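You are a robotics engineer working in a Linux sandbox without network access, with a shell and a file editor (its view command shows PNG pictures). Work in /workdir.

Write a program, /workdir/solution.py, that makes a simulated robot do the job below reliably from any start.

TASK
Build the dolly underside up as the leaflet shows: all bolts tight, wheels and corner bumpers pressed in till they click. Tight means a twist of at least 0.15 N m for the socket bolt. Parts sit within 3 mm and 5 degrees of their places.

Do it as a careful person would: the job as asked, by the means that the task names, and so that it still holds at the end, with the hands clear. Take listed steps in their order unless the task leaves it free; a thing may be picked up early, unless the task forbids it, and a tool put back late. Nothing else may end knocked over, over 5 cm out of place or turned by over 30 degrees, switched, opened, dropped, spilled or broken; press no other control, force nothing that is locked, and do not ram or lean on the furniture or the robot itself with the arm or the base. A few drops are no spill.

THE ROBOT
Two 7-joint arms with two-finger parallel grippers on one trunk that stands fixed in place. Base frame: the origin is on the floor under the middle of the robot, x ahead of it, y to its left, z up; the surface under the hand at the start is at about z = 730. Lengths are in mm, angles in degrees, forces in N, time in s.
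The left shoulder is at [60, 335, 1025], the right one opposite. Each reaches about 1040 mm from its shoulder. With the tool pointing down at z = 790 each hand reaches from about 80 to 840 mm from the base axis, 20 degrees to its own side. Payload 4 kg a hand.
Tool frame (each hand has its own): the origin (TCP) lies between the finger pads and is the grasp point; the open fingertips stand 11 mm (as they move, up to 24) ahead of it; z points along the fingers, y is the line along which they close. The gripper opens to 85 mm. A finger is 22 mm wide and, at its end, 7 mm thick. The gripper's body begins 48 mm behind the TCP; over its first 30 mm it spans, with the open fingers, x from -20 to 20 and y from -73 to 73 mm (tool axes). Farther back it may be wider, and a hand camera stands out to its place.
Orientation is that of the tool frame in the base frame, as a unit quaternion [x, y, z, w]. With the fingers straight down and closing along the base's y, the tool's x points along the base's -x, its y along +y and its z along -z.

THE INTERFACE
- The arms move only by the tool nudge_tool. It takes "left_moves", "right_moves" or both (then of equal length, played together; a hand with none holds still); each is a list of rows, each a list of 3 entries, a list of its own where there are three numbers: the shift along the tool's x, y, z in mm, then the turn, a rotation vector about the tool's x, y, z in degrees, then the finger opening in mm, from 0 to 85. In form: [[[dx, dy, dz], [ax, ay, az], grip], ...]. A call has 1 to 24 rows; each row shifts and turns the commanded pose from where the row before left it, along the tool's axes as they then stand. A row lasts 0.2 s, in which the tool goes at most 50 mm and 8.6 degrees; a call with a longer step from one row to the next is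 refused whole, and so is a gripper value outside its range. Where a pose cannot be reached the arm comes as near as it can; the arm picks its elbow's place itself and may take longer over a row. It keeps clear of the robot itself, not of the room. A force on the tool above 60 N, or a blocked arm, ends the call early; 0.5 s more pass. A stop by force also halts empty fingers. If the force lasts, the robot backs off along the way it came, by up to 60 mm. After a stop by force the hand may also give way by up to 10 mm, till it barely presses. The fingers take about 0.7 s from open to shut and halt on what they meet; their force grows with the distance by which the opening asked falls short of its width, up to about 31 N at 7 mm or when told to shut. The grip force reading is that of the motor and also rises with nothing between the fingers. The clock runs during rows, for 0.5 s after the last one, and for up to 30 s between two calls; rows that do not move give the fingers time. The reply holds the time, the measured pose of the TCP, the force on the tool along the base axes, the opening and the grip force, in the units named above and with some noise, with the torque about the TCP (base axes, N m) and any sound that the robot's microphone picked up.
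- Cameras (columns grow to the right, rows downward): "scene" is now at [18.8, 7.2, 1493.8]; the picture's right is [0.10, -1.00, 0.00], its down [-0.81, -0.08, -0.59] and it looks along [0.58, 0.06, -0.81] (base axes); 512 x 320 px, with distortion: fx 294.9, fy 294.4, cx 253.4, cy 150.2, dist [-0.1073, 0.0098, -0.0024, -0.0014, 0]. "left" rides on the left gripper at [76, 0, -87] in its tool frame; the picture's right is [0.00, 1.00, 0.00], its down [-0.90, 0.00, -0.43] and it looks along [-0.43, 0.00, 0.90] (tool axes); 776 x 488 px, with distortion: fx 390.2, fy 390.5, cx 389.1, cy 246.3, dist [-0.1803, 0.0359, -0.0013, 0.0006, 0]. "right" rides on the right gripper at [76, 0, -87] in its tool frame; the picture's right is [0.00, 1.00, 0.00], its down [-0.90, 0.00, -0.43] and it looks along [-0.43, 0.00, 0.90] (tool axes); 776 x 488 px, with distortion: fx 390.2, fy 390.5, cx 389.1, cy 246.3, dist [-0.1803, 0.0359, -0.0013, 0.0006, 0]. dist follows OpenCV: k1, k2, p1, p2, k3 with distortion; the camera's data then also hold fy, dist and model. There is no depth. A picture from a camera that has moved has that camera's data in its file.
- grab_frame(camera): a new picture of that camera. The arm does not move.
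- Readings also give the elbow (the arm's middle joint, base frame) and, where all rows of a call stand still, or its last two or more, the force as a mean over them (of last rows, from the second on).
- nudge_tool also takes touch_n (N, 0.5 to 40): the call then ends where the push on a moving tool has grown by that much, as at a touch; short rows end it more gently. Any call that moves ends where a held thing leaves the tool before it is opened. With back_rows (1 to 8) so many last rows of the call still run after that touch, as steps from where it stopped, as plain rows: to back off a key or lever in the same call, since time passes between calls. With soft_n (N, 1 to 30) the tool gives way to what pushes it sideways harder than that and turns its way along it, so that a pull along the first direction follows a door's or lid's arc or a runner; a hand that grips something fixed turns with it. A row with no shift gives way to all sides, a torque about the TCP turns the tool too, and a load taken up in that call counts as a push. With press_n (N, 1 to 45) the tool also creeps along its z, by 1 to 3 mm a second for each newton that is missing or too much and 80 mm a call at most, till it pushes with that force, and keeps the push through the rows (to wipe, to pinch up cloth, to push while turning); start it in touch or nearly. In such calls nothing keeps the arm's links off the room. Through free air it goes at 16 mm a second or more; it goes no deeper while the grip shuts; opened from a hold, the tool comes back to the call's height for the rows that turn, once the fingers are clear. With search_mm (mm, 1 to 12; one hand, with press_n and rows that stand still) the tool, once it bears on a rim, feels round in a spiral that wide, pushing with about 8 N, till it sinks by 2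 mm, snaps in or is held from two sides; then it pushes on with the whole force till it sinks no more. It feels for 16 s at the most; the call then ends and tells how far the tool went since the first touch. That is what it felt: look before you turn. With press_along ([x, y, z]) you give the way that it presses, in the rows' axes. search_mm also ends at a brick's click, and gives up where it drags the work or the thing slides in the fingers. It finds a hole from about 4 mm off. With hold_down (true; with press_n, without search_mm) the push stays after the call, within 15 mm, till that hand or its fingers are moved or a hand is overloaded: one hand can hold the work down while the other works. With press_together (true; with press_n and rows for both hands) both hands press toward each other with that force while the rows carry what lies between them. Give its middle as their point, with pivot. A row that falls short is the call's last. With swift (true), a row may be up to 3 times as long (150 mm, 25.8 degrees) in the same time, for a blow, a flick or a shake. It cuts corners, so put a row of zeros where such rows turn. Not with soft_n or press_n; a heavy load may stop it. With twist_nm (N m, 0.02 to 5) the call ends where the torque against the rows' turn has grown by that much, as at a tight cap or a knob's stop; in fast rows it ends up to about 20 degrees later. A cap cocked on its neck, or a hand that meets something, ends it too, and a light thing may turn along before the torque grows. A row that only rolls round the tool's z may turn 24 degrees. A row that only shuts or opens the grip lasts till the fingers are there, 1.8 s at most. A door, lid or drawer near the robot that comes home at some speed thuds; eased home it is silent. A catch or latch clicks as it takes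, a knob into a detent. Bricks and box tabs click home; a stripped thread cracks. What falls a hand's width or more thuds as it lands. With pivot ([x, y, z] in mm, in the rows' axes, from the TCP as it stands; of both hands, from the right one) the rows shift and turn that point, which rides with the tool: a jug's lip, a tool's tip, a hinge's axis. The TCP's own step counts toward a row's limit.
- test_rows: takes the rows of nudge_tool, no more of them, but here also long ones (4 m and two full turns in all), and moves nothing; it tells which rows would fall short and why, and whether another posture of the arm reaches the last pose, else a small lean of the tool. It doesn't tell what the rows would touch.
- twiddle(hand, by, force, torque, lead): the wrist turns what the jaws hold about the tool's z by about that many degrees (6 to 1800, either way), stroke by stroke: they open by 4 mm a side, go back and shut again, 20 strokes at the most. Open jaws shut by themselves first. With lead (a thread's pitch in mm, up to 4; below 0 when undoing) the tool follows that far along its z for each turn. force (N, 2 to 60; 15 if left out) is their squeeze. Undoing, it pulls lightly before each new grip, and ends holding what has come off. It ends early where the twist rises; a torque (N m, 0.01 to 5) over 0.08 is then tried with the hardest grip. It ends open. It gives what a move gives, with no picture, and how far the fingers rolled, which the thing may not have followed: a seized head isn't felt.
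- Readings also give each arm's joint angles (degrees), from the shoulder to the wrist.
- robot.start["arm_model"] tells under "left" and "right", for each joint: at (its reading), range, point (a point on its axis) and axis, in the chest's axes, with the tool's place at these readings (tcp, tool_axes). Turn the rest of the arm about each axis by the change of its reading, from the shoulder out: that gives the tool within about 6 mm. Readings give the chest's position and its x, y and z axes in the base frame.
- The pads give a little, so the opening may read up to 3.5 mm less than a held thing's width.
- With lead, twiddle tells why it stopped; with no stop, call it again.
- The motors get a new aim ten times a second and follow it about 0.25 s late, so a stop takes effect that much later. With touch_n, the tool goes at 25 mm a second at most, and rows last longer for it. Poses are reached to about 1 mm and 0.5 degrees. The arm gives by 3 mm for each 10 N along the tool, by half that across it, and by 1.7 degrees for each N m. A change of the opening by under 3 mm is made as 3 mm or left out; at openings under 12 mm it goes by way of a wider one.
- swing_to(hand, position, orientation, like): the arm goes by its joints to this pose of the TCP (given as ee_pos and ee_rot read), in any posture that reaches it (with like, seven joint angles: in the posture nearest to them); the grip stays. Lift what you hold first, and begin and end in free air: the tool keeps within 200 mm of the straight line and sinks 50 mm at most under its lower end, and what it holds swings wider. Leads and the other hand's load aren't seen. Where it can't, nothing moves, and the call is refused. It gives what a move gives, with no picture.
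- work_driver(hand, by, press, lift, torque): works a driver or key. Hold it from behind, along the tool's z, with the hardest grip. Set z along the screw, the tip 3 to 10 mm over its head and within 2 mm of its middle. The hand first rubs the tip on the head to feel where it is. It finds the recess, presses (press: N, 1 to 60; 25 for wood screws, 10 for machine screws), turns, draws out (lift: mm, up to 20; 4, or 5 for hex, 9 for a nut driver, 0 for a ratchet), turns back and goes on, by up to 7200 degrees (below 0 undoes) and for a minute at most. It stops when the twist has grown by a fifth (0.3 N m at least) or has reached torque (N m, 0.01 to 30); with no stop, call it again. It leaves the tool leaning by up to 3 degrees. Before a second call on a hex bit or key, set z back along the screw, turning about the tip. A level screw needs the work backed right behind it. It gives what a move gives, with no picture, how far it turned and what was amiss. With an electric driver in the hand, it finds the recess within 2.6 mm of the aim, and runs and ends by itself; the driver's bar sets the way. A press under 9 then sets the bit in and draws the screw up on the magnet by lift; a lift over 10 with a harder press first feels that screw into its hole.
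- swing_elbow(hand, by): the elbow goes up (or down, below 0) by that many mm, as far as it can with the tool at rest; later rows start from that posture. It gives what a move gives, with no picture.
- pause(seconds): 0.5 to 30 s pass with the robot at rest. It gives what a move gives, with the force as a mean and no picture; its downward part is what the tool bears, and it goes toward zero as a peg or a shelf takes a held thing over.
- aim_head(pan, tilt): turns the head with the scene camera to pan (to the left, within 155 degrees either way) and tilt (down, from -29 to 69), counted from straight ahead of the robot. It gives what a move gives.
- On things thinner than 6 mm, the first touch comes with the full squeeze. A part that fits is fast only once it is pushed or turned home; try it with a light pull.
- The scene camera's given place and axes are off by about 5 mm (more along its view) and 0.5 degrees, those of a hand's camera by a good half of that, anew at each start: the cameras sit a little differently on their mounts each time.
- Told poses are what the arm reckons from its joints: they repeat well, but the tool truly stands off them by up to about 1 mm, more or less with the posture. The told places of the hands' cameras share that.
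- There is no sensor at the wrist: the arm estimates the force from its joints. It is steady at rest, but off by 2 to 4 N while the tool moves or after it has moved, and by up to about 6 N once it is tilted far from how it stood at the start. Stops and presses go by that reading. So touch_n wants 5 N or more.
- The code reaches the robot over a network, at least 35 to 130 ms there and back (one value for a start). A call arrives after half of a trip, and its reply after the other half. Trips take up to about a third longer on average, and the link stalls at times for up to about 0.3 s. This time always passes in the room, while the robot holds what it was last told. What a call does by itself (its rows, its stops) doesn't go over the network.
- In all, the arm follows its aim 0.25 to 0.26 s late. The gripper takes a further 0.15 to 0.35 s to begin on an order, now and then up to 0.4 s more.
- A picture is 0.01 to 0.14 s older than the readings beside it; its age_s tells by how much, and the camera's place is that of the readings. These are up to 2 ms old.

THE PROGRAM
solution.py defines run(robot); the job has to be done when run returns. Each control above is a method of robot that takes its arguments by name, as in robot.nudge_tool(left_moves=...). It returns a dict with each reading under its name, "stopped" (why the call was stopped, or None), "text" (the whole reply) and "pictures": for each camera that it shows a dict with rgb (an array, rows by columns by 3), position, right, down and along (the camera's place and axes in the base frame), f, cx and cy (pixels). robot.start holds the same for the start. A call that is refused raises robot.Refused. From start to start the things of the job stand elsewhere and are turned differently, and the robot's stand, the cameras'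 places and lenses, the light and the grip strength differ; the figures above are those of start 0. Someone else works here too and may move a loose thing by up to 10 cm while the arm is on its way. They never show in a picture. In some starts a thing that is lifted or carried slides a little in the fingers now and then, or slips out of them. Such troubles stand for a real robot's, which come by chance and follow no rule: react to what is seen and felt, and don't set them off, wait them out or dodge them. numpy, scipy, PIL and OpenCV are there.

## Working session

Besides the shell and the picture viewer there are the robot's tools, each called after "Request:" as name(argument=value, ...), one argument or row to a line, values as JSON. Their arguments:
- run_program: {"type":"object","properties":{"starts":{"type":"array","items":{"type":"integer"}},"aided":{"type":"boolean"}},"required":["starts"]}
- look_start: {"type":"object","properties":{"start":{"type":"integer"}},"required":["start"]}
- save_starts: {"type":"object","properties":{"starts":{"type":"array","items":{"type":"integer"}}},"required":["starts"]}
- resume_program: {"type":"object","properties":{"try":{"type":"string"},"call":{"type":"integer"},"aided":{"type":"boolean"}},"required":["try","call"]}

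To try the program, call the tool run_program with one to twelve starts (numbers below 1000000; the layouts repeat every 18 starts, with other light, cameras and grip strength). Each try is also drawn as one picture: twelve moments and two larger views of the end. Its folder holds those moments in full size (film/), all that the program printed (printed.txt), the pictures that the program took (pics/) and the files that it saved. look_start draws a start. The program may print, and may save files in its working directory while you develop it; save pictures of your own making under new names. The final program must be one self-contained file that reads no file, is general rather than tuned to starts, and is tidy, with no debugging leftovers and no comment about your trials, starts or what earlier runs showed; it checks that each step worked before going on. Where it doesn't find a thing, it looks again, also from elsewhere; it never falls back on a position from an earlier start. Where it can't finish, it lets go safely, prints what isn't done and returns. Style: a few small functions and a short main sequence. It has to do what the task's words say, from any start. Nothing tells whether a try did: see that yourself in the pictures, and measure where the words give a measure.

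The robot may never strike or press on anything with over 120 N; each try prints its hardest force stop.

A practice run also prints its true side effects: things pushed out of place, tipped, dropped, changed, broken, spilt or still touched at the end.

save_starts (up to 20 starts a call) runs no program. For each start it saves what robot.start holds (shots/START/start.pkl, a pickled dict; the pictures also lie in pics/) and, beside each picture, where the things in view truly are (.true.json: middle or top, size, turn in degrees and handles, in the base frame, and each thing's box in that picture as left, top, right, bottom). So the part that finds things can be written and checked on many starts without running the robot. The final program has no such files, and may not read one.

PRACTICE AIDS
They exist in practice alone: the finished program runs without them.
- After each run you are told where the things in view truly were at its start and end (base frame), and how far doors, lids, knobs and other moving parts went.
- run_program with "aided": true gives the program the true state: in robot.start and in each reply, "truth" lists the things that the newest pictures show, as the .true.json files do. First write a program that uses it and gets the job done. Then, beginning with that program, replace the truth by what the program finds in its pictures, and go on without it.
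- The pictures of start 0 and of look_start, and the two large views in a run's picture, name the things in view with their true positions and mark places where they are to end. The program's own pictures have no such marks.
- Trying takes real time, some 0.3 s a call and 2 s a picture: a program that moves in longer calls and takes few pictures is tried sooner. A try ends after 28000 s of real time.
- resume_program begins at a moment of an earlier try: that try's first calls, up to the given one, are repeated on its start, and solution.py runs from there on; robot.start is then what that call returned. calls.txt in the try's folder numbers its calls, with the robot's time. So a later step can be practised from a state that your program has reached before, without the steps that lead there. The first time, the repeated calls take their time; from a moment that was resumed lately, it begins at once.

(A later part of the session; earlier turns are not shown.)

```bash
cd /workdir && cat src/c_view.py src/d_arm.py
```

```text
# ---------------------------------------------------------------- pictures

OPPONENT = np.array([[1 / 3, 1 / 3, 1 / 3], [-0.8, 1.6, -0.8], [0.8, 0, -0.8]], np.float32)
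FAINT = 0.04


def sample(image, pixels):
    pixels = pixels.astype(np.float32)
    return cv2.remap(image, pixels[..., 0], pixels[..., 1], cv2.INTER_CUBIC, borderMode=cv2.BORDER_REPLICATE)


class View:
    """A picture with its camera's pose and, from a hand camera, the hand that stands in the way."""

    def __init__(self, picture, arm=None):
        self.rgb, self.mat = picture['rgb'], None
        self.told = self.pose = frame(picture['position'], picture['along'], picture['down'])
        self.matrix = np.array([[picture['f'], 0, picture['cx']], [0, picture['fy'], picture['cy']], [0, 0, 1]])
        self.dist = np.array(picture['dist'], float)
        colours = self.rgb.astype(np.float32) @ OPPONENT.T
        self.colours = np.dstack([cv2.GaussianBlur(colours[..., 0], (0, 0), 0.6),
                                  cv2.GaussianBlur(colours[..., 1:], (0, 0), 1.0)])
        self.free = np.zeros(self.rgb.shape[:2], np.uint8)
        self.free[3:-3, 3:-3] = 1
        if arm:
            self.pose = self.told @ arm.lens_error
            self.tool = self.told @ inverse(arm.lens)
            self.opening = arm.opening
            for *centre, radius in hand_balls(arm.opening):
                centre = carry(self.tool, centre)
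                if (centre - self.eye) @ self.pose[:3, 2] > 50:
                    spot = self.pixels(centre).astype(int).tolist()
                    cv2.circle(self.free, spot, int((radius + 1.2) / self.grain(centre)) + 1, 0, -1)

    @property
    def eye(self):
        return self.pose[:3, 3]

    def grain(self, point):
        """The size of a pixel at that point."""
        return length(point - self.eye) / self.matrix[0, 0]

    def pixels(self, points):
        local = (points - self.eye) @ self.pose[:3, :3]
        x, y = (local[..., i] / np.maximum(local[..., 2], 1) for i in (0, 1))
        square = np.minimum(x * x + y * y, 3)
        k1, k2, p1, p2, k3 = self.dist
        bend = 1 + square * (k1 + square * (k2 + square * k3))
        bent = np.stack([x * bend + 2 * p1 * x * y + p2 * (square + 2 * x * x),
                         y * bend + 2 * p2 * x * y + p1 * (square + 2 * y * y)], -1)
        return bent * np.diag(self.matrix)[:2] + self.matrix[:2, 2]

    def shows(self, pixels):
        u, v = np.moveaxis(np.clip(pixels, 0, np.array(self.free.shape[::-1]) - 1).astype(int), -1, 0)
        return self.free[v, u] > 0

    def sees(self, points):
        return self.shows(self.pixels(points)) & ((points - self.eye) @ self.pose[:3, 2] > 30)

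    def logs(self, pixels):
        return np.log((sample(self.colours, pixels) @ np.linalg.inv(OPPONENT).T).clip(0) + 6)

    def tinted(self, pixels, colour):
        """Which pixels pass a test of lightness, redness and blueness, all reckoned against the mat."""
        logs = self.logs(pixels) - self.mat
        return colour(logs.mean(-1), logs[..., 0] - logs[..., 1], logs[..., 2] - logs[..., 1])

    def edges(self, pixels, normals, reach):
        """For each pixel, the places along its normal where the colour changes, and how surely it does."""
        offsets = np.arange(-reach - 1, reach + 1.1, 0.5)
        lines = pixels[:, None] + offsets[:, None] * normals[:, None]
        colours = sum(sample(self.colours, lines + side * normals[:, None, ::-1] * (1, -1)) for side in (-1, 0, 1)) / 3
        change = length(colours[:, 2:] - colours[:, :-2]) / (colours[:, 1:-1, 0] + 20)
        before, here, after = change[:, :-2], change[:, 1:-1], change[:, 2:]
        places = offsets[2:-2] + 0.25 * (before - after) / np.minimum(before - 2 * here + after, -1e-6)
        peaks = (here > before) & (here >= after) & self.shows(lines[:, 2:-2])
        return np.where(peaks, places, 0), peaks * here ** 2 / (here ** 2 + FAINT ** 2)

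    def outline(self, shape, pose, others=(), spacing=3):
        """The shape's edge points in sight (in its own frame), with their pixels and normals in the picture."""
        spacing = max(spacing * self.grain(carry(pose, shape.middle)), shape.radius / 80)
        points, tangents = shape.outline(carry(inverse(pose), self.eye), spacing)
        placed = carry(pose, points)
        pixels = self.pixels(placed)
        seen = self.sees(placed)
        for other in others:
            back = inverse(other.pose)
            seen[seen] = ~other.shape.hides(carry(back, placed[seen]), carry(back, self.eye), other.blur)
        along = unit(self.pixels(carry(pose, points + tangents / 5)) - pixels)
        return points[seen], pixels[seen], along[seen, ::-1] * (1, -1)


def fit(shape, views, model, slack, reach, others=()):
    """Lays the shape's edges on those in the views.

    model(step, view) gives the shape's pose, slack how far each entry of step may be from zero, and reach how
    far off (mm) the edges may lie. Returns the step and the share of the outline that the views bear out.
    """
    step = np.zeros(len(slack))
    for narrowing in (1, 0.6, 0.3, 0.1, 0):
        rates, places, surenesses, widths = [], [], [], []
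        for view in views:
            pose = model(step, view)
            points, pixels, normals = view.outline(shape, pose, others)
            if len(points):
                width = min(1.5 + narrowing * reach / view.grain(carry(pose, points).mean(0)), 14)
                found = view.edges(pixels, normals, 14 * narrowing + 2)
                moved = [view.pixels(carry(model(step + tiny, view), points)) for tiny in np.eye(len(step)) / 100]
                rates.append(100 * np.sum((moved - pixels) * normals, -1).T)
                places.append(found[0]), surenesses.append(found[1]), widths.append(np.full(len(points), width))
        if sum(map(len, rates)) < 12:
            return step, 0
        rates, places, surenesses, widths = map(np.concatenate, (rates, places, surenesses, widths))
        change, stiffness = np.zeros(len(step)), np.diag(1 / np.square(slack))
        for share in (0.8, 0.7, 0.6, 0.5, 0.4):
            support = surenesses * np.exp(-0.5 * ((places - (rates @ change)[:, None]) / (share * widths[:, None])) ** 2)
            weighted = rates.T * support.max(1) / (share * widths) ** 2 / 4
            nearest = places[np.arange(len(places)), support.argmax(1)]
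            change = np.linalg.solve(weighted @ rates + stiffness, weighted @ nearest - stiffness @ step)
        step += change
    return step, support.max(1).mean()


def locate(shape, pose, views, slack, others=()):
    """The shape's pose as the views show it, within slack (mm, degrees) of the given one, and how well it fits."""
    middle = pose @ shift(shape.middle)
    step, match = fit(shape, views, lambda step, view: nudged(middle, step) @ shift(-shape.middle),
                      np.repeat(slack, 3), min(slack[0] + slack[1] / 10, 8), others)
    return nudged(middle, step) @ shift(-shape.middle), match


# ---------------------------------------------------------------- arms

DOWN = turn(180 * Y)
SWIVELS = np.array([30, 20, 40, 10, 50])


def spin(axis, angles):
    return Rotation.from_rotvec(np.reshape(angles, (-1, 1)) * axis).as_matrix().reshape(np.shape(angles) + (3, 3))


def wrap(degrees):
    return (degrees + 180) % 360 - 180


def glide(start, end, extra_turn=0, pivot=(0, 0, 0)):
    """Poses from start to end: the pivot goes straight while the tool leans over and rolls evenly."""
    axis = np.cross(start[:3, 2], end[:3, 2])
    lean = unit(axis) * angle(start[:3, 2], end[:3, 2])
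    roll = turn_of(inverse(turn(lean) @ start) @ end)[2] + extra_turn
    first, last = carry(start, pivot), carry(end, pivot)
    poses = []
    for share in np.linspace(0, 1, 2 + int(max(length(last - first) / 40, length(lean) / 12, abs(roll) / 15)))[1:]:
        pose = turn(lean * share) @ start @ turn(Z * roll * share)
        pose[:3, 3] = first + (last - first) * share - pose[:3, :3] @ pivot
        poses.append(pose)
    return poses


class Arm:
    """One arm with its gripper and camera."""

    def __init__(self, robot, side):
        self.robot, self.side, self.sign = robot, side, 1 if side == 'left' else -1
        model = robot.start['arm_model'][side]
        joints = np.array(model['point'] + [model['tcp']]) + robot.start['chest position']
        self.shoulder, self.links = joints[1], length(np.diff(joints[1::2], axis=0))
        self.limits = np.array(model['range'])
        self.note(robot.start)
        self.grip = min(self.opening, 85)
        self.lens = inverse(self.pose) @ View(robot.start['pictures'][side]).told
        self.lens_error, self.load = np.eye(4), None

    def note(self, reply):
        self.pose = shift(reply[self.side + '_ee_pos'])
        self.pose[:3, :3] = Rotation.from_quat(reply[self.side + '_ee_rot']).as_matrix()
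        self.opening = reply[self.side + '_grip_width']
        self.joints = np.array(reply[self.side + '_joint angles'])
        return reply

    def look(self):
        view = View(self.robot.grab_frame(camera=self.side)['pictures'][self.side], self)
        self.pose = view.tool
        return view

    def postures(self, poses):
        """The joint angles that reach each pose, one set for every swivel of the elbow."""
        upper, fore, hand = self.links
        poses = np.asarray(poses)[..., None, :, :]
        wrist = poses[..., :3, 3] - hand * poses[..., :3, 2] - self.shoulder
        span = length(wrist)[..., None].clip(abs(upper - fore) + 1, upper + fore - 0.01)
        ahead = unit(wrist)
        left = unit(np.cross(Z, ahead))
        swivel = np.radians(SWIVELS)[:, None]
        along = (upper ** 2 - fore ** 2 + span ** 2) / (2 * span)
        elbow = along * ahead + np.sqrt(upper ** 2 - along ** 2) * (
            np.cos(swivel) * np.cross(ahead, left) + np.sin(swivel) * self.sign * left)
        link, angles = np.eye(3), []
        for direction in (elbow, ahead * span - elbow, poses[..., :3, 2]):
            local = np.einsum('...ji,...j->...i', link, unit(direction))
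            angles += [np.arctan2(local[..., 1], local[..., 0]), np.arccos(local[..., 2].clip(-1, 1))]
            link = link @ spin(Z, angles[-2]) @ spin(Y, angles[-1])
        local = np.einsum('...ji,...j->...i', link, -poses[..., :3, 0])
        joints = np.degrees(np.stack(angles + [np.arctan2(local[..., 1], local[..., 0])], -1))
        return joints * (-self.sign, 1, self.sign, 1, self.sign, 1, self.sign)

    def posture(self, poses):
        """The easiest joint angles for each pose, and by how many degrees they keep from any end or straight joint."""
        joints = self.postures(poses)
        gaps = np.minimum(joints - self.limits[:, 0], self.limits[:, 1] - joints)
        gaps = np.minimum(gaps.min(-1), np.minimum(joints[..., 3] - 12, joints[..., 5] - 5)) - abs(SWIVELS - 30) / 4
        best = np.minimum(gaps, 25).argmax(-1)[..., None, None]
        return np.take_along_axis(joints, best, -2)[..., 0, :], gaps.max(-1)

    def rows(self, poses, stride=45, turning=8.4):
        rows, start = [], self.pose
        for pose in poses:
            step = inverse(start) @ pose
            count = int(np.ceil(max(length(step[:3, 3]) / stride, length(turn_of(step)) / turning, 1e-6)))
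            part = turn_of(step) / count
            rows += [[(turn(-i * part)[:3, :3] @ step[:3, 3] / count).tolist(), part.tolist(), float(self.grip)]
                     for i in range(count)]
            start = pose
        return rows

    def still(self, count=1):
        return [[[0, 0, 0], [0, 0, 0], float(self.grip)]] * count

    def nudge(self, rows, **options):
        return self.note(self.robot.nudge_tool(**{self.side + '_moves': rows}, **options))

    def follow(self, *poses, stride=45):
        rows = self.rows(poses, stride) + self.still()
        for first in range(0, len(rows), 24):
            stopped = self.nudge(rows[first:first + 24])['stopped']
            if stopped:
                raise Trouble(stopped)

    def can_follow(self, poses):
        rows = self.rows(poses[::-1][::len(poses) // 20 + 1][::-1], 1000, 90)
        return 'fall short' not in self.robot.test_rows(**{self.side + '_moves': rows})['text']

    def swing(self, pose):
        try:
            self.note(self.robot.swing_to(hand=self.side, position=pose[:3, 3].tolist(), like=self.posture(pose)[0].tolist(),
                                          orientation=Rotation.from_matrix(pose[:3, :3]).as_quat().tolist()))
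        except self.robot.Refused as refusal:
            raise Trouble(refusal)

        self.grip = opening
        self.nudge(self.still())

    def at(self, pose):
        miss = step_between(self.pose, pose)
        return length(miss[:3]) < 8 and length(miss[3:]) < 3

    def route(self, goal, height):
        """Up to a height, across and down to the goal, rolling the way that the last joint has room for."""
        start, end = (raised(pose, height - pose[2, 3]) for pose in (self.pose, goal))
        rolls = self.postures([start] + glide(start, end))[:, 0, 6]
        missing = self.posture(goal)[0][6] - self.joints[6] - wrap(np.diff(rolls)).sum()
        return [start] + glide(start, end, 360 * self.sign * round(missing / 360)) + [goal]
```

```bash
cd /workdir && cat src/e_kinds.py src/f_find.py src/g_bench.py
```

```text
# ---------------------------------------------------------------- the four kinds of part

def headings(*leans):
    """Turns: each lean (a rotation vector) at so many headings."""
    return np.array([turn(Z * 360 * i / count) @ turn(lean) for lean, count in leans for i in range(count)])


class Hold:
    """A way to hold a part: its pose in the tool frame, its width between the pads, and how much worse it is."""

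    def __init__(self, pose, width, flaw):
        self.pose, self.width, self.flaw = pose, width, flaw


def holds(point, width, leans, offsets, depths, turned=0 * Z, flaw=0):
    """Holds with the tool leaning about its closing line and a point of the part offset and so deep on the pads."""
    return [Hold(shift(x, 0, fingertip(width) - depth) @ turn((180 + lean) * Y) @ turn(turned) @ shift(-np.array(point)),
                 width, flaw + abs(x) / 7 + (max(depths) - depth) / 3)
            for lean in leans for x in offsets for depth in depths]


class Kind:
    """colour: its test against the mat. rests: ways it may lie, the usual ones first. spins: turns that leave it
    unchanged. seat: its place on the deck, or on the fork if it goes on one. entry: how far it goes in.
    """

    def __init__(self, name, shape, colour, sure, rests, spins, holds, seat, on_fork, entry, push):
        self.name, self.shape, self.colour, self.sure, self.rests, self.spins = name, shape, colour, sure, rests, spins
        self.holds, self.seat, self.on_fork, self.entry, self.push = holds, seat, on_fork, entry, push


ROUND, BOTH_WAYS = headings((0 * X, 24)), headings((0 * X, 24), (180 * X, 24))
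DISC_RESTS = [headings((0 * X, 1), (25 * X, 8), (50 * X, 12), (85 * X, 12))]
FORKS = Kind(
    'fork', FORK, lambda light, red, blue: (red + blue > 0.075) & (abs(red - blue + 0.03) < 0.1) & (light > -0.8), 0.52,
    [headings((0 * X, 30)), headings((99 * X, 20), (-99 * X, 20), (-104 * Y, 20), (139 * Y, 20), (25 * Y, 20), (-25 * Y, 20))],
    headings((0 * X, 1)),
    [hold for turned in (0, 180) for hold in holds((FORK_EARS, 0, 28), 31.2, range(-60, 61, 10), [0], [13, 10], turned * Z)],
    lambda corner: shift(*POCKET * corner, -POCKET_DEPTH) @ turn(-90 * corner[1] * Z), False, POCKET_DEPTH, 12)
BOLTS = Kind(
    'bolt', BOLT, lambda light, red, blue: (light < -1) & (red < 0.3), 0.66,
    [headings((78 * X, 20), (45 * X, 10), (115 * X, 12), (0 * X, 1), (180 * X, 1))], ROUND,
    holds((0, 0, HEAD / 2), 13, range(-65, 66, 10), (-7.5, -6, -3, 0, 3, 6, 7.5), [3.8, 2.8]),
    lambda corner: shift(FORK_HOLE, 0, PLATE + THREAD), True, SHANK - THREAD, 8)
WHEELS = Kind(
    'wheel', WHEEL, lambda light, red, blue: red > 0.55, 0.75, DISC_RESTS, BOTH_WAYS,
    holds((0, 0, 0), 50, range(-90, 91, 10), (-3, 0, 3), [9, 6]),
    lambda corner: shift(FORK_EARS, 0, AXLE_SEAT) @ turn(90 * X), True, EAR_TOP - AXLE_SEAT + 25, 25)
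BUMPERS = Kind(
    'bumper', BUMPER, lambda light, red, blue: blue < -0.45, 0.7, DISC_RESTS, BOTH_WAYS,
    holds((0, 0, 0), 34, range(-50, 51, 10), (-6, -3, 0, 3, 6), [5.5, 3.5]),
    lambda corner: shift(*PIN * corner, 8), False, PIN_HEIGHT, 14)
KINDS = [FORKS, BOLTS, WHEELS, BUMPERS]


# ---------------------------------------------------------------- finding the parts

def ground_level(points):
    """The height of the deck, mat or table under points given in the deck's frame."""
    on_mat = (abs(points[..., :2] - (-40, 0)) < (185, 450)).all(-1)
    return np.select([(abs(points[..., :2]) < (110, 155)).all(-1), on_mat], [0, MAT_TOP], TABLE_TOP)


def colour_map(kind, deck, views):
    """Places on the table and, for each, the share of the views that show the kind's colour there."""
    places = box(np.arange(-234, 231, 3), np.arange(-570, 571, 3), [0]).reshape(155, -1, 3)
    places[..., 2] = levels = ground_level(places)
    placed = carry(raised(deck, 7), places)
    hits, looks = np.zeros(levels.shape), np.full(levels.shape, 0.5)
    for view in views:
        pixels = view.pixels(placed)
        seen = cv2.erode(view.sees(placed).astype(np.uint8), np.ones((3, 3))) > 0
        view.mat = np.median(view.logs(pixels)[seen & (levels == MAT_TOP)], 0)
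        hits += seen & view.tinted(pixels, kind.colour)
        looks += seen
    hits[LEAFLET.gaps(places.reshape(-1, 3), np.zeros(levels.size)).reshape(levels.shape) < 3] = 0
    return carry(deck, places), cv2.GaussianBlur(hits / looks, (0, 0), kind.shape.radius / 9)


def edge_maps(view, spot, reach, tolerance):
    """Round a spot of the picture, how surely an edge of each of six directions lies within the tolerance."""
    half, grown = int(1.3 * reach / view.grain(spot)), 2 * round(tolerance / view.grain(spot) / 2) + 1
    corner = view.pixels(spot).round() - half
    pixels = corner + np.moveaxis(np.indices((2 * half, 2 * half))[::-1], 0, -1)
    colours = sample(view.colours, pixels)
    down, right = np.gradient(colours, axis=(0, 1)) / (colours[..., :1] + 20)
    changes = np.array([length(np.cos(a) * right + np.sin(a) * down) for a in np.arange(6) * np.pi / 6], np.float32)
    maps = changes ** 2 / (changes ** 2 + FAINT ** 2) * (changes / changes.max(0).clip(1e-6)) ** 8
    maps = np.where(view.shows(pixels), maps, 0.2)
    return corner, np.array([cv2.dilate(m, np.ones((grown, grown))) for m in maps])


def guesses(shape, rests, spot, views, count):
    """The ways of lying near a spot whose outlines agree best with the views."""
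    step = 1 + shape.radius / 25
    offsets = box(np.arange(-7, 8) * step, np.arange(-7, 8) * step, (-1, 3.5, 8))
    maps = [edge_maps(view, spot, shape.radius + 12 * step, 1.3 * step) for view in views]
    rated = []
    for rest in rests:
        pose = shift(spot) @ rest @ shift(-shape.middle)
        pose = raised(pose, spot[2] - carry(pose, shape.corners)[:, 2].min())
        scores, total = 0, 1
        for view, (corner, image) in zip(views, maps):
            _, pixels, normals = view.outline(shape, pose, spacing=shape.radius / 12 / view.grain(spot))
            moves = view.pixels(spot + offsets) - view.pixels(spot)
            u, v = np.clip(pixels + moves[:, None] - corner + 0.5, 0, image.shape[1] - 1).astype(int).T
            directions = np.round(np.arctan2(normals[:, 1], normals[:, 0]) * 6 / np.pi).astype(int) % 6
            scores, total = scores + image[directions[:, None], v, u].sum(0), total + len(pixels)
        rated.append((scores.max() / total, shift(offsets[scores.argmax()]) @ pose))
    return [pose for _, pose in sorted(rated, key=lambda entry: -entry[0])[:count]]


def colour_match(kind, pose, views, others):
    """The share of the outline that is in sight and has the kind's colour on just one side."""
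    borders, total = 0, 5
    for view in views:
        _, pixels, normals = view.outline(kind.shape, pose, others)
        total += len(view.outline(kind.shape, pose)[0])
        if len(pixels):
            sides = view.tinted(np.array([pixels + 2.5 * normals, pixels - 2.5 * normals]), kind.colour)
            borders += np.logical_xor(*sides).sum()
    return borders / total


def nearest_views(views, spot):
    return sorted((view for view in views if view.sees(spot)), key=lambda view: view.grain(spot))[:4]


def identify(kind, spot, views, others):
    """The part that lies near a spot, with how sure that is."""
    views = nearest_views(views, spot + 8 * Z)
    found = [(0, None)]
    for rests in kind.rests if len(views) > 1 else []:
        for guess in guesses(kind.shape, rests, spot, views[:3], 4):
            pose, match = locate(kind.shape, guess, views, (4, 12), others)
            found.append((match + colour_match(kind, pose, views, others) / 2, Thing(kind.shape, pose)))
        if not 0.3 < max(sureness for sureness, _ in found) < kind.sure + 0.1:
            break
    return max(found, key=lambda entry: entry[0])


def search(kind, count, deck, views, others):
    """Up to so many parts of a kind that the views show beside the other things."""
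    places, shares = colour_map(kind, deck, views)
    for other in others:
        gaps = other.shape.gaps(carry(inverse(other.pose), places.reshape(-1, 3) + 7 * Z), np.zeros(shares.size))
        shares[gaps.reshape(shares.shape) < (15 if other.shape is WHEEL else 2)] = 0
    found = []
    for _ in range(14):
        if shares.max() < 0.12 or sum(sureness > kind.sure + 0.12 for sureness, _ in found) >= count:
            break
        spot = places.reshape(-1, 3)[shares.argmax()]
        sureness, part = identify(kind, spot, views, others)
        shares[length(places - spot) < kind.shape.radius * 0.7 + 6] = 0
        if sureness > kind.sure:
            found = [entry for entry in found if entry[0] > sureness or length(entry[1].middle - part.middle) > kind.shape.radius / 2]
            if all(length(other.middle - part.middle) > kind.shape.radius / 2 for _, other in found):
                found.append((sureness, part))
            shares[length(places - part.middle) < kind.shape.radius + 4] = 0
    return [part for _, part in sorted(found, key=lambda entry: -entry[0])[:count]]


# ---------------------------------------------------------------- the bench and the way across it

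DECK_LEVEL = 760
TRUNK = Thing(Shape(box((-200, 130), (-420, 420), (600, 1150))), np.eye(4))
STATIONS = [(25, 370, 185, 60, -5), (-25, 370, 200, 90, -5), (-80, 420, 170, 110, 25), (-100, 190, 205, 0, 10),
            (-110, 50, 180, 0, -5), (-70, 0, 130, 0, -30), (-40, 70, 140, 75, 25), (-20, 20, 160, 160, 25)]


def room(poses, balls, things):
    """How far the balls, carried by each pose, stay clear of the things."""
    centres = carry(np.array(poses), balls[:, :3])
    gaps, radii = np.full(centres.shape[:2], WIDE), np.broadcast_to(balls[:, 3], centres.shape[:2])
    for thing in things:
        corners = carry(thing.pose, thing.shape.corners)
        near = (centres[..., 2] - radii < corners[:, 2].max() + WIDE) & (gaps.min(1) > -3)[:, None]
        near[near] = np.maximum(corners.min(0) - centres[near], centres[near] - corners.max(0)).max(1) < radii[near] + WIDE
        gaps[near] = np.minimum(gaps[near], thing.shape.gaps(carry(inverse(thing.pose), centres[near]), radii[near]))
    return gaps.min(1)


def find_deck(view):
    """A first guess of the deck's pose from the head camera: four light pockets in a dark face."""
    def grid(half):
        return np.stack(np.meshgrid(*[np.arange(-half, half + 1, 4)] * 2, [0], indexing='ij'), -1)[:, :, 0]

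    ground, best = grid(500) + (600, 0, DECK_LEVEL), (-np.inf,)
    light = np.log(np.maximum(sample(view.colours, view.pixels(ground))[..., 0], 0) + 15)
    for yaw in range(-45, 46, 3):
        spots = abs(carry(turn(-yaw * Z), grid(200)))[..., :2]
        pockets, face = (abs(spots - POCKET) < (22, 41)).all(-1), (spots < (106, 150)).all(-1)
        pattern = ((pockets - pockets.sum() / face.sum()) * face).astype(np.float32)
        scores = cv2.matchTemplate(light, pattern, cv2.TM_CCORR) / np.square(pattern).sum()
        if scores.max() > best[0]:
            best = scores.max(), shift(ground.reshape(-1, 3)[np.ravel_multi_index(
                np.unravel_index(scores.argmax(), scores.shape), ground.shape[:2])] + (200, 200, 0)) @ turn(yaw * Z)
    if best[0] < 0.4:
        raise Trouble('the deck is not in sight')
    return best[1]


def calibrate(arm, deck, views):
    """Finds the deck and how the arm's camera sits on its mount, from views of the deck."""
    def model(step, view):
        return view.pose @ inverse(view.pose @ nudged(np.eye(4), step[6:])) @ nudged(deck, step[:6])

    for reach in (16, 6, 2):
        step, match = fit(DECK, views, model, [20, 20, 0.02, 0.02, 0.02, 5, 3, 3, 6, 0.4, 0.4, 0.4], reach)
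        deck, arm.lens_error = nudged(deck, step[:6]), arm.lens_error @ nudged(np.eye(4), step[6:])
        for view in views:
            view.pose = view.told @ arm.lens_error
    return deck, match


class Bench:
    """The arms, and what is known to stand on the table."""

    def __init__(self, robot):
        self.robot, self.arms = robot, [Arm(robot, side) for side in ('left', 'right')]
        self.deck, self.loose, self.fitted, self.done = None, [], {}, set()

    def fixtures(self, *shapes):
        return [Thing(shape, self.deck.pose) for shape in shapes]

    def parts(self, *without):
        return [thing for thing in self.loose + list(self.fitted.values()) if thing not in without]

    def obstacles(self, *without):
        return self.fixtures(TABLE, DECK, JIG, LEAFLET) + [TRUNK] + self.parts(*without)

    def screens(self, spot, *without):
        """The things that may hide what lies at a spot."""
        return self.fixtures(JIG) + [thing for thing in self.parts(*without) if length(thing.middle - spot) < 170]

    def base(self, kind, corner):
        return self.fitted[FORKS, corner] if kind.on_fork else self.deck

    def seat(self, kind, corner):
        return self.base(kind, corner).pose @ kind.seat(corner)

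    def parking(self, arm):
        return shift(400, 500 * arm.sign, 1030) @ turn(40 * arm.sign * Z) @ DOWN

    def travel(self, arm, goal):
        """Takes the tool to a goal, with the other arm out of the way."""
        for other in self.arms:
            if other is not arm and not other.at(self.parking(other)):
                self.move(other, self.parking(other))
        self.move(arm, goal)

    def move(self, arm, goal):
        """Goes by the lowest way that is free, or high up by the joints where the arm can't follow that way."""
        balls = hand_balls(max(arm.grip, arm.opening))
        if arm.load:
            balls = np.vstack([balls, np.pad(carry(arm.load.pose, arm.load.shape.corners), ((0, 0), (0, 1)))])
        for height in max(arm.pose[2, 3], goal[2, 3]) + np.arange(0, 250, 20):
            route = arm.route(goal, height)
            gaps = room(route[:-1], balls, self.obstacles())
            if len(route) < 4 or gaps.min() >= 10:
                if len(route) < 4 or arm.can_follow(route):
                    arm.follow(*route)
                break
        if not arm.at(goal):
            high = self.deck.pose[2, 3] + 200
            arm.follow(raised(arm.pose, max(high - arm.pose[2, 3], 0)))
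            arm.swing(raised(goal, max(high - goal[2, 3], 0)))
            arm.follow(goal)

    def tour(self, arm, stations, jitter=0):
        """Pictures from stations over the deck: place (mirrored for the right arm), heading and lean."""
        views, arm.grip = [], 85
        for x, y, z, heading, lean in stations:
            goal = self.deck.pose @ shift(x - jitter, (y + jitter) * arm.sign, z) @ turn(heading * arm.sign * Z) @ DOWN @ turn(lean * Y)
            if arm.posture(goal)[1] > 3:
                self.travel(arm, goal)
                views.append(arm.look())
        return views

    def set_up(self):
        """Finds the deck, calibrates both hand cameras on it, and finds the parts."""
        for arm in self.arms:
            arm.swing(self.parking(arm))
        self.deck, views = Thing(DECK, find_deck(View(self.robot.grab_frame(camera='scene')['pictures']['scene']))), []
        decks = []
        for arm in self.arms:
            seen = self.tour(arm, STATIONS)
            self.deck.pose, match = calibrate(arm, self.deck.pose, seen[3:])
            for view in seen:
                view.pose = view.told @ arm.lens_error
            if match < 0.35:
                raise Trouble('the deck was not recognised')
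            views += seen
            decks.append(self.deck.pose)
        self.deck.pose = nudged(decks[0], step_between(*decks) / 2)
        self.take_stock(views)

    def survey(self, jitter):
        self.take_stock([view for arm in self.arms for view in self.tour(arm, STATIONS[:7], jitter)])

    def take_stock(self, views):
        self.loose = []
        for kind in (WHEELS, BUMPERS, FORKS, BOLTS):
            missing = sum((kind, corner) not in self.fitted for corner in CORNERS)
            if missing:
                self.loose += search(kind, missing, self.deck.pose, views, self.fixtures(JIG, DECK) + self.parts())
```

```bash
cd /workdir && cat dev/lib.py dev/e9.py dev/t7.py dev/show.py; ls; ls runs shots view
```

```text
import pickle,glob,json,time,sys,types
for f in sorted(glob.glob('/workdir/src/*.py')): exec(compile(open(f).read(),f,'exec'))
np.set_printoptions(precision=2,suppress=True,linewidth=170)
MO={'left':shift(-.24,1.02,-3.2)@turn([-.16,.09,-.36]),'right':shift(2.5,2.16,2.5)@turn([-.2,.27,-.24])}
def oldview(f):
    d=pickle.load(open(f,'rb')); p,R,w=d['pose']; T=shift(p); T[:3,:3]=R
    side,pic=list(d['pictures'].items())[0]
    told=frame(pic['position'],pic['along'],pic['down'])
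    return View(pic,types.SimpleNamespace(lens_error=MO[side],lens=inverse(T)@told,opening=w))
def draw(v,items,size=600,pad=10,gamma=.7,dots=True):
    uvs=[v.outline(s,T,spacing=1.5)[1] for s,T in items]; a=np.vstack(uvs+[v.pixels(carry(items[0][1],items[0][0].middle))[None]])
    lo=np.clip(a.min(0)-pad,0,np.array(v.rgb.shape[1::-1])-20).astype(int); hi=np.clip(a.max(0)+pad,lo+10,v.rgb.shape[1::-1]).astype(int)
    scale=size/max(hi-lo)
    im=cv2.resize(v.rgb[lo[1]:hi[1],lo[0]:hi[0],::-1],None,fx=scale,fy=scale,interpolation=cv2.INTER_CUBIC)
    im=(255*(im/255.)**gamma).astype(np.uint8)
    if dots:
      for uv,c in zip(uvs,[(0,255,0),(255,0,255),(255,255,0),(0,0,255)]*9):
        for u in ((uv-lo+.5)*scale-.5): cv2.circle(im,tuple(np.round(u).astype(int)),1 if size>450 else 0,c,-1)
    return np.pad(im[:size,:size],((0,max(0,size-im.shape[0])),(0,max(0,size-im.shape[1])),(0,0)))
def sheet(ims,cols,out='/workdir/view/a.png'):
    ims=list(ims)+[np.zeros_like(ims[0])]*(-len(ims)%cols)
    cv2.imwrite(out,np.vstack([np.hstack(ims[i:i+cols]) for i in range(0,len(ims),cols)]))
def load_survey(run):
    d=pickle.load(open(f'/workdir/runs/{run}/survey.pkl','rb')); rob=types.SimpleNamespace(start=d['start'])
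    arms={s:Arm(rob,s) for s in ('left','right')}; V={}
    for tag,side,p,op,pose,j in d['views']:
        arms[side].opening=op; V[side,tag]=View(p,arms[side])
    return d,arms,V
NAMES={'castor fork':'fork','socket bolt':'bolt','castor wheel':'wheel','corner bumper':'bumper'}
def truth(s):
    out=[]
    for f in sorted(glob.glob(f'/workdir/shots/{s%18}/pics/*.true.json')):
        for t in json.load(open(f))['things']:
            if t['name'] in NAMES and not any(o[0]==NAMES[t['name']] and length(o[1]-t['centre'])<3 for o in out): out.append((NAMES[t['name']],np.array(t['centre']),t['yaw'],t['tilt']))
    return out
def survey(s,run='012'):
    import os
    d,arms,V=load_survey(f'{run}_start{s}'); f=f'/workdir/view/cal{run}_{s}.pkl'
    if not os.path.exists(f):
        D=find_deck(View(d['scene'])); ms=[]
        for side,a in arms.items(): D,m=calibrate(a,D,[v for (sd,t),v in V.items() if sd==side and t>=2]); ms.append((m,D[:3,3]))
        pickle.dump((D,{k:a.lens_error for k,a in arms.items()}),open(f,'wb')); print(s,ms)
    D,E=pickle.load(open(f,'rb'))
    for (side,t),v in V.items(): v.pose=v.told@E[side]; v.key=side,t
    B=Bench(types.SimpleNamespace(start=d['start'])); B.deck=Thing(DECK,D)
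    for a in B.arms: a.lens_error=E[a.side]
    return B,list(V.values())
S12=[0,1,2,3,4,5,6,7,8,9,10,15]


import pickle
np.set_printoptions(precision=1,suppress=True,linewidth=170)
def run(robot):
    B=Bench(robot); out={'start':robot.start,'views':[]}
    def shot(a,tag):
        p=robot.grab_frame(camera=a.side)['pictures'][a.side]; out['views'].append((tag,a.side,p,a.opening,a.pose,a.joints))
        print(tag,a.side,a.joints,np.round(a.posture(a.pose)[0]-a.joints),round(float(a.posture(a.pose)[1])),file=log)
        return View(p,a)
    log=open('log.txt','w')
    for a in B.arms: a.swing(B.parking(a))
    out['scene']=robot.grab_frame(camera='scene')['pictures']['scene']
    D=find_deck(View(out['scene'])); B.deck=Thing(DECK,D)
    for a in B.arms:
        V=[]
        for i,(x,y,z,yaw,lean) in enumerate([(-120,400,270,20,0),(-20,330,260,25,-15),(-130,220,270,10,0),(-110,50,180,0,-5),(-70,0,130,0,-30),(-40,70,140,75,25),(-20,20,160,160,25)]):
            B.travel(a,D@shift(x,y*a.sign,z)@turn(Z*yaw*a.sign)@DOWN@turn(Y*lean)); V.append(shot(a,i))
        D,m=calibrate(a,D,V[2:]); B.deck.pose=D
        a.grip=0; B.travel(a,D@shift(-80,20*a.sign,30)@turn(Z*90*a.sign)@DOWN); 
        r=a.nudge(a.rows([raised(a.pose,-12)],1),touch_n=6); r=a.note(robot.pause(seconds=.6))
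        print(a.side,D[:3,3],round(m,2),step_between(np.eye(4),a.lens_error),'touch',round(a.pose[2,3]-fingertip(0),1),r[a.side+'_wrist_force'][2])
        out['touch',a.side]=a.pose[2,3]-fingertip(0)
        a.follow(raised(a.pose,100)); a.grip=85
    pickle.dump(out,open('survey.pkl','wb'))
exec(open('/workdir/dev/lib.py').read())
for s in map(int,sys.argv[1:]):
  B,V=survey(s); TR=truth(s); t=time.time(); B.take_stock(V); line=''
  for p in B.loose:
    k=[k.name for k in KINDS if k.shape is p.shape][0]; d=min(length(x[1]-p.middle) for x in TR if x[0]==k); line+=f' {k[:2]}{d:.1f}'
  print(s,len(B.loose),line,f'{time.time()-t:.0f}s'); pickle.dump([(next(k.name for k in KINDS if k.shape is p.shape),p.pose) for p in B.loose],open(f'view/loose{s}.pkl','wb'))
import sys,pickle,cv2,numpy as np
# show.py out scale rot files...
out,scale,rot=sys.argv[1],float(sys.argv[2]),int(sys.argv[3])
ims=[]
for f in sys.argv[4:]:
    if f.endswith('.pkl'):
        d=pickle.load(open(f,'rb')); im=list(d['pictures'].values())[0]['rgb'][:,:,::-1].copy()
    else: im=cv2.imread(f)
    if rot: im=im[::-1,::-1].copy()
    im=cv2.resize(im,None,fx=scale,fy=scale,interpolation=cv2.INTER_CUBIC)
    cv2.putText(im,f.split('/')[-1],(5,20),0,0.6,(0,255,255),2)
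    ims.append(im)
c=1 if len(ims)==1 else 2 if scale>=0.9 else 3 if scale>0.6 else 4
while len(ims)%c: ims.append(ims[0]*0)
cv2.imwrite(out,np.vstack([np.hstack(ims[i:i+c]) for i in range(0,len(ims),c)]))
dev
pics
runs
shots
solution.py
src
start0
view
runs:
002_start1
003_start0
004_start0
005_start0
006_start0
007_start0
008_start0
009_start0
010_start0
011_start0
011_start1
011_start2
011_start3
011_start4
011_start5
012_start0
012_start1
012_start10
012_start15
012_start2
012_start3
012_start4
012_start5
012_start6
012_start7
012_start8
012_start9

shots:
0
1
10
11
12
13
14
15
16
17
2
3
4
5
6
7
8
9

view:
a.png
b.png
c.png
cal.pkl
cal012_0.pkl
cal012_1.pkl
cal012_10.pkl
cal012_15.pkl
cal012_2.pkl
cal012_3.pkl
cal012_4.pkl
cal012_5.pkl
cal012_6.pkl
cal012_7.pkl
cal012_8.pkl
cal012_9.pkl
left.png
loose0.pkl
loose1.pkl
loose10.pkl
loose15.pkl
loose2.pkl
loose3.pkl
loose4.pkl
loose5.pkl
loose6.pkl
loose7.pkl
loose8.pkl
loose9.pkl
o1.txt
o2.txt
right.png
sheet0.png
sheet1.png
```

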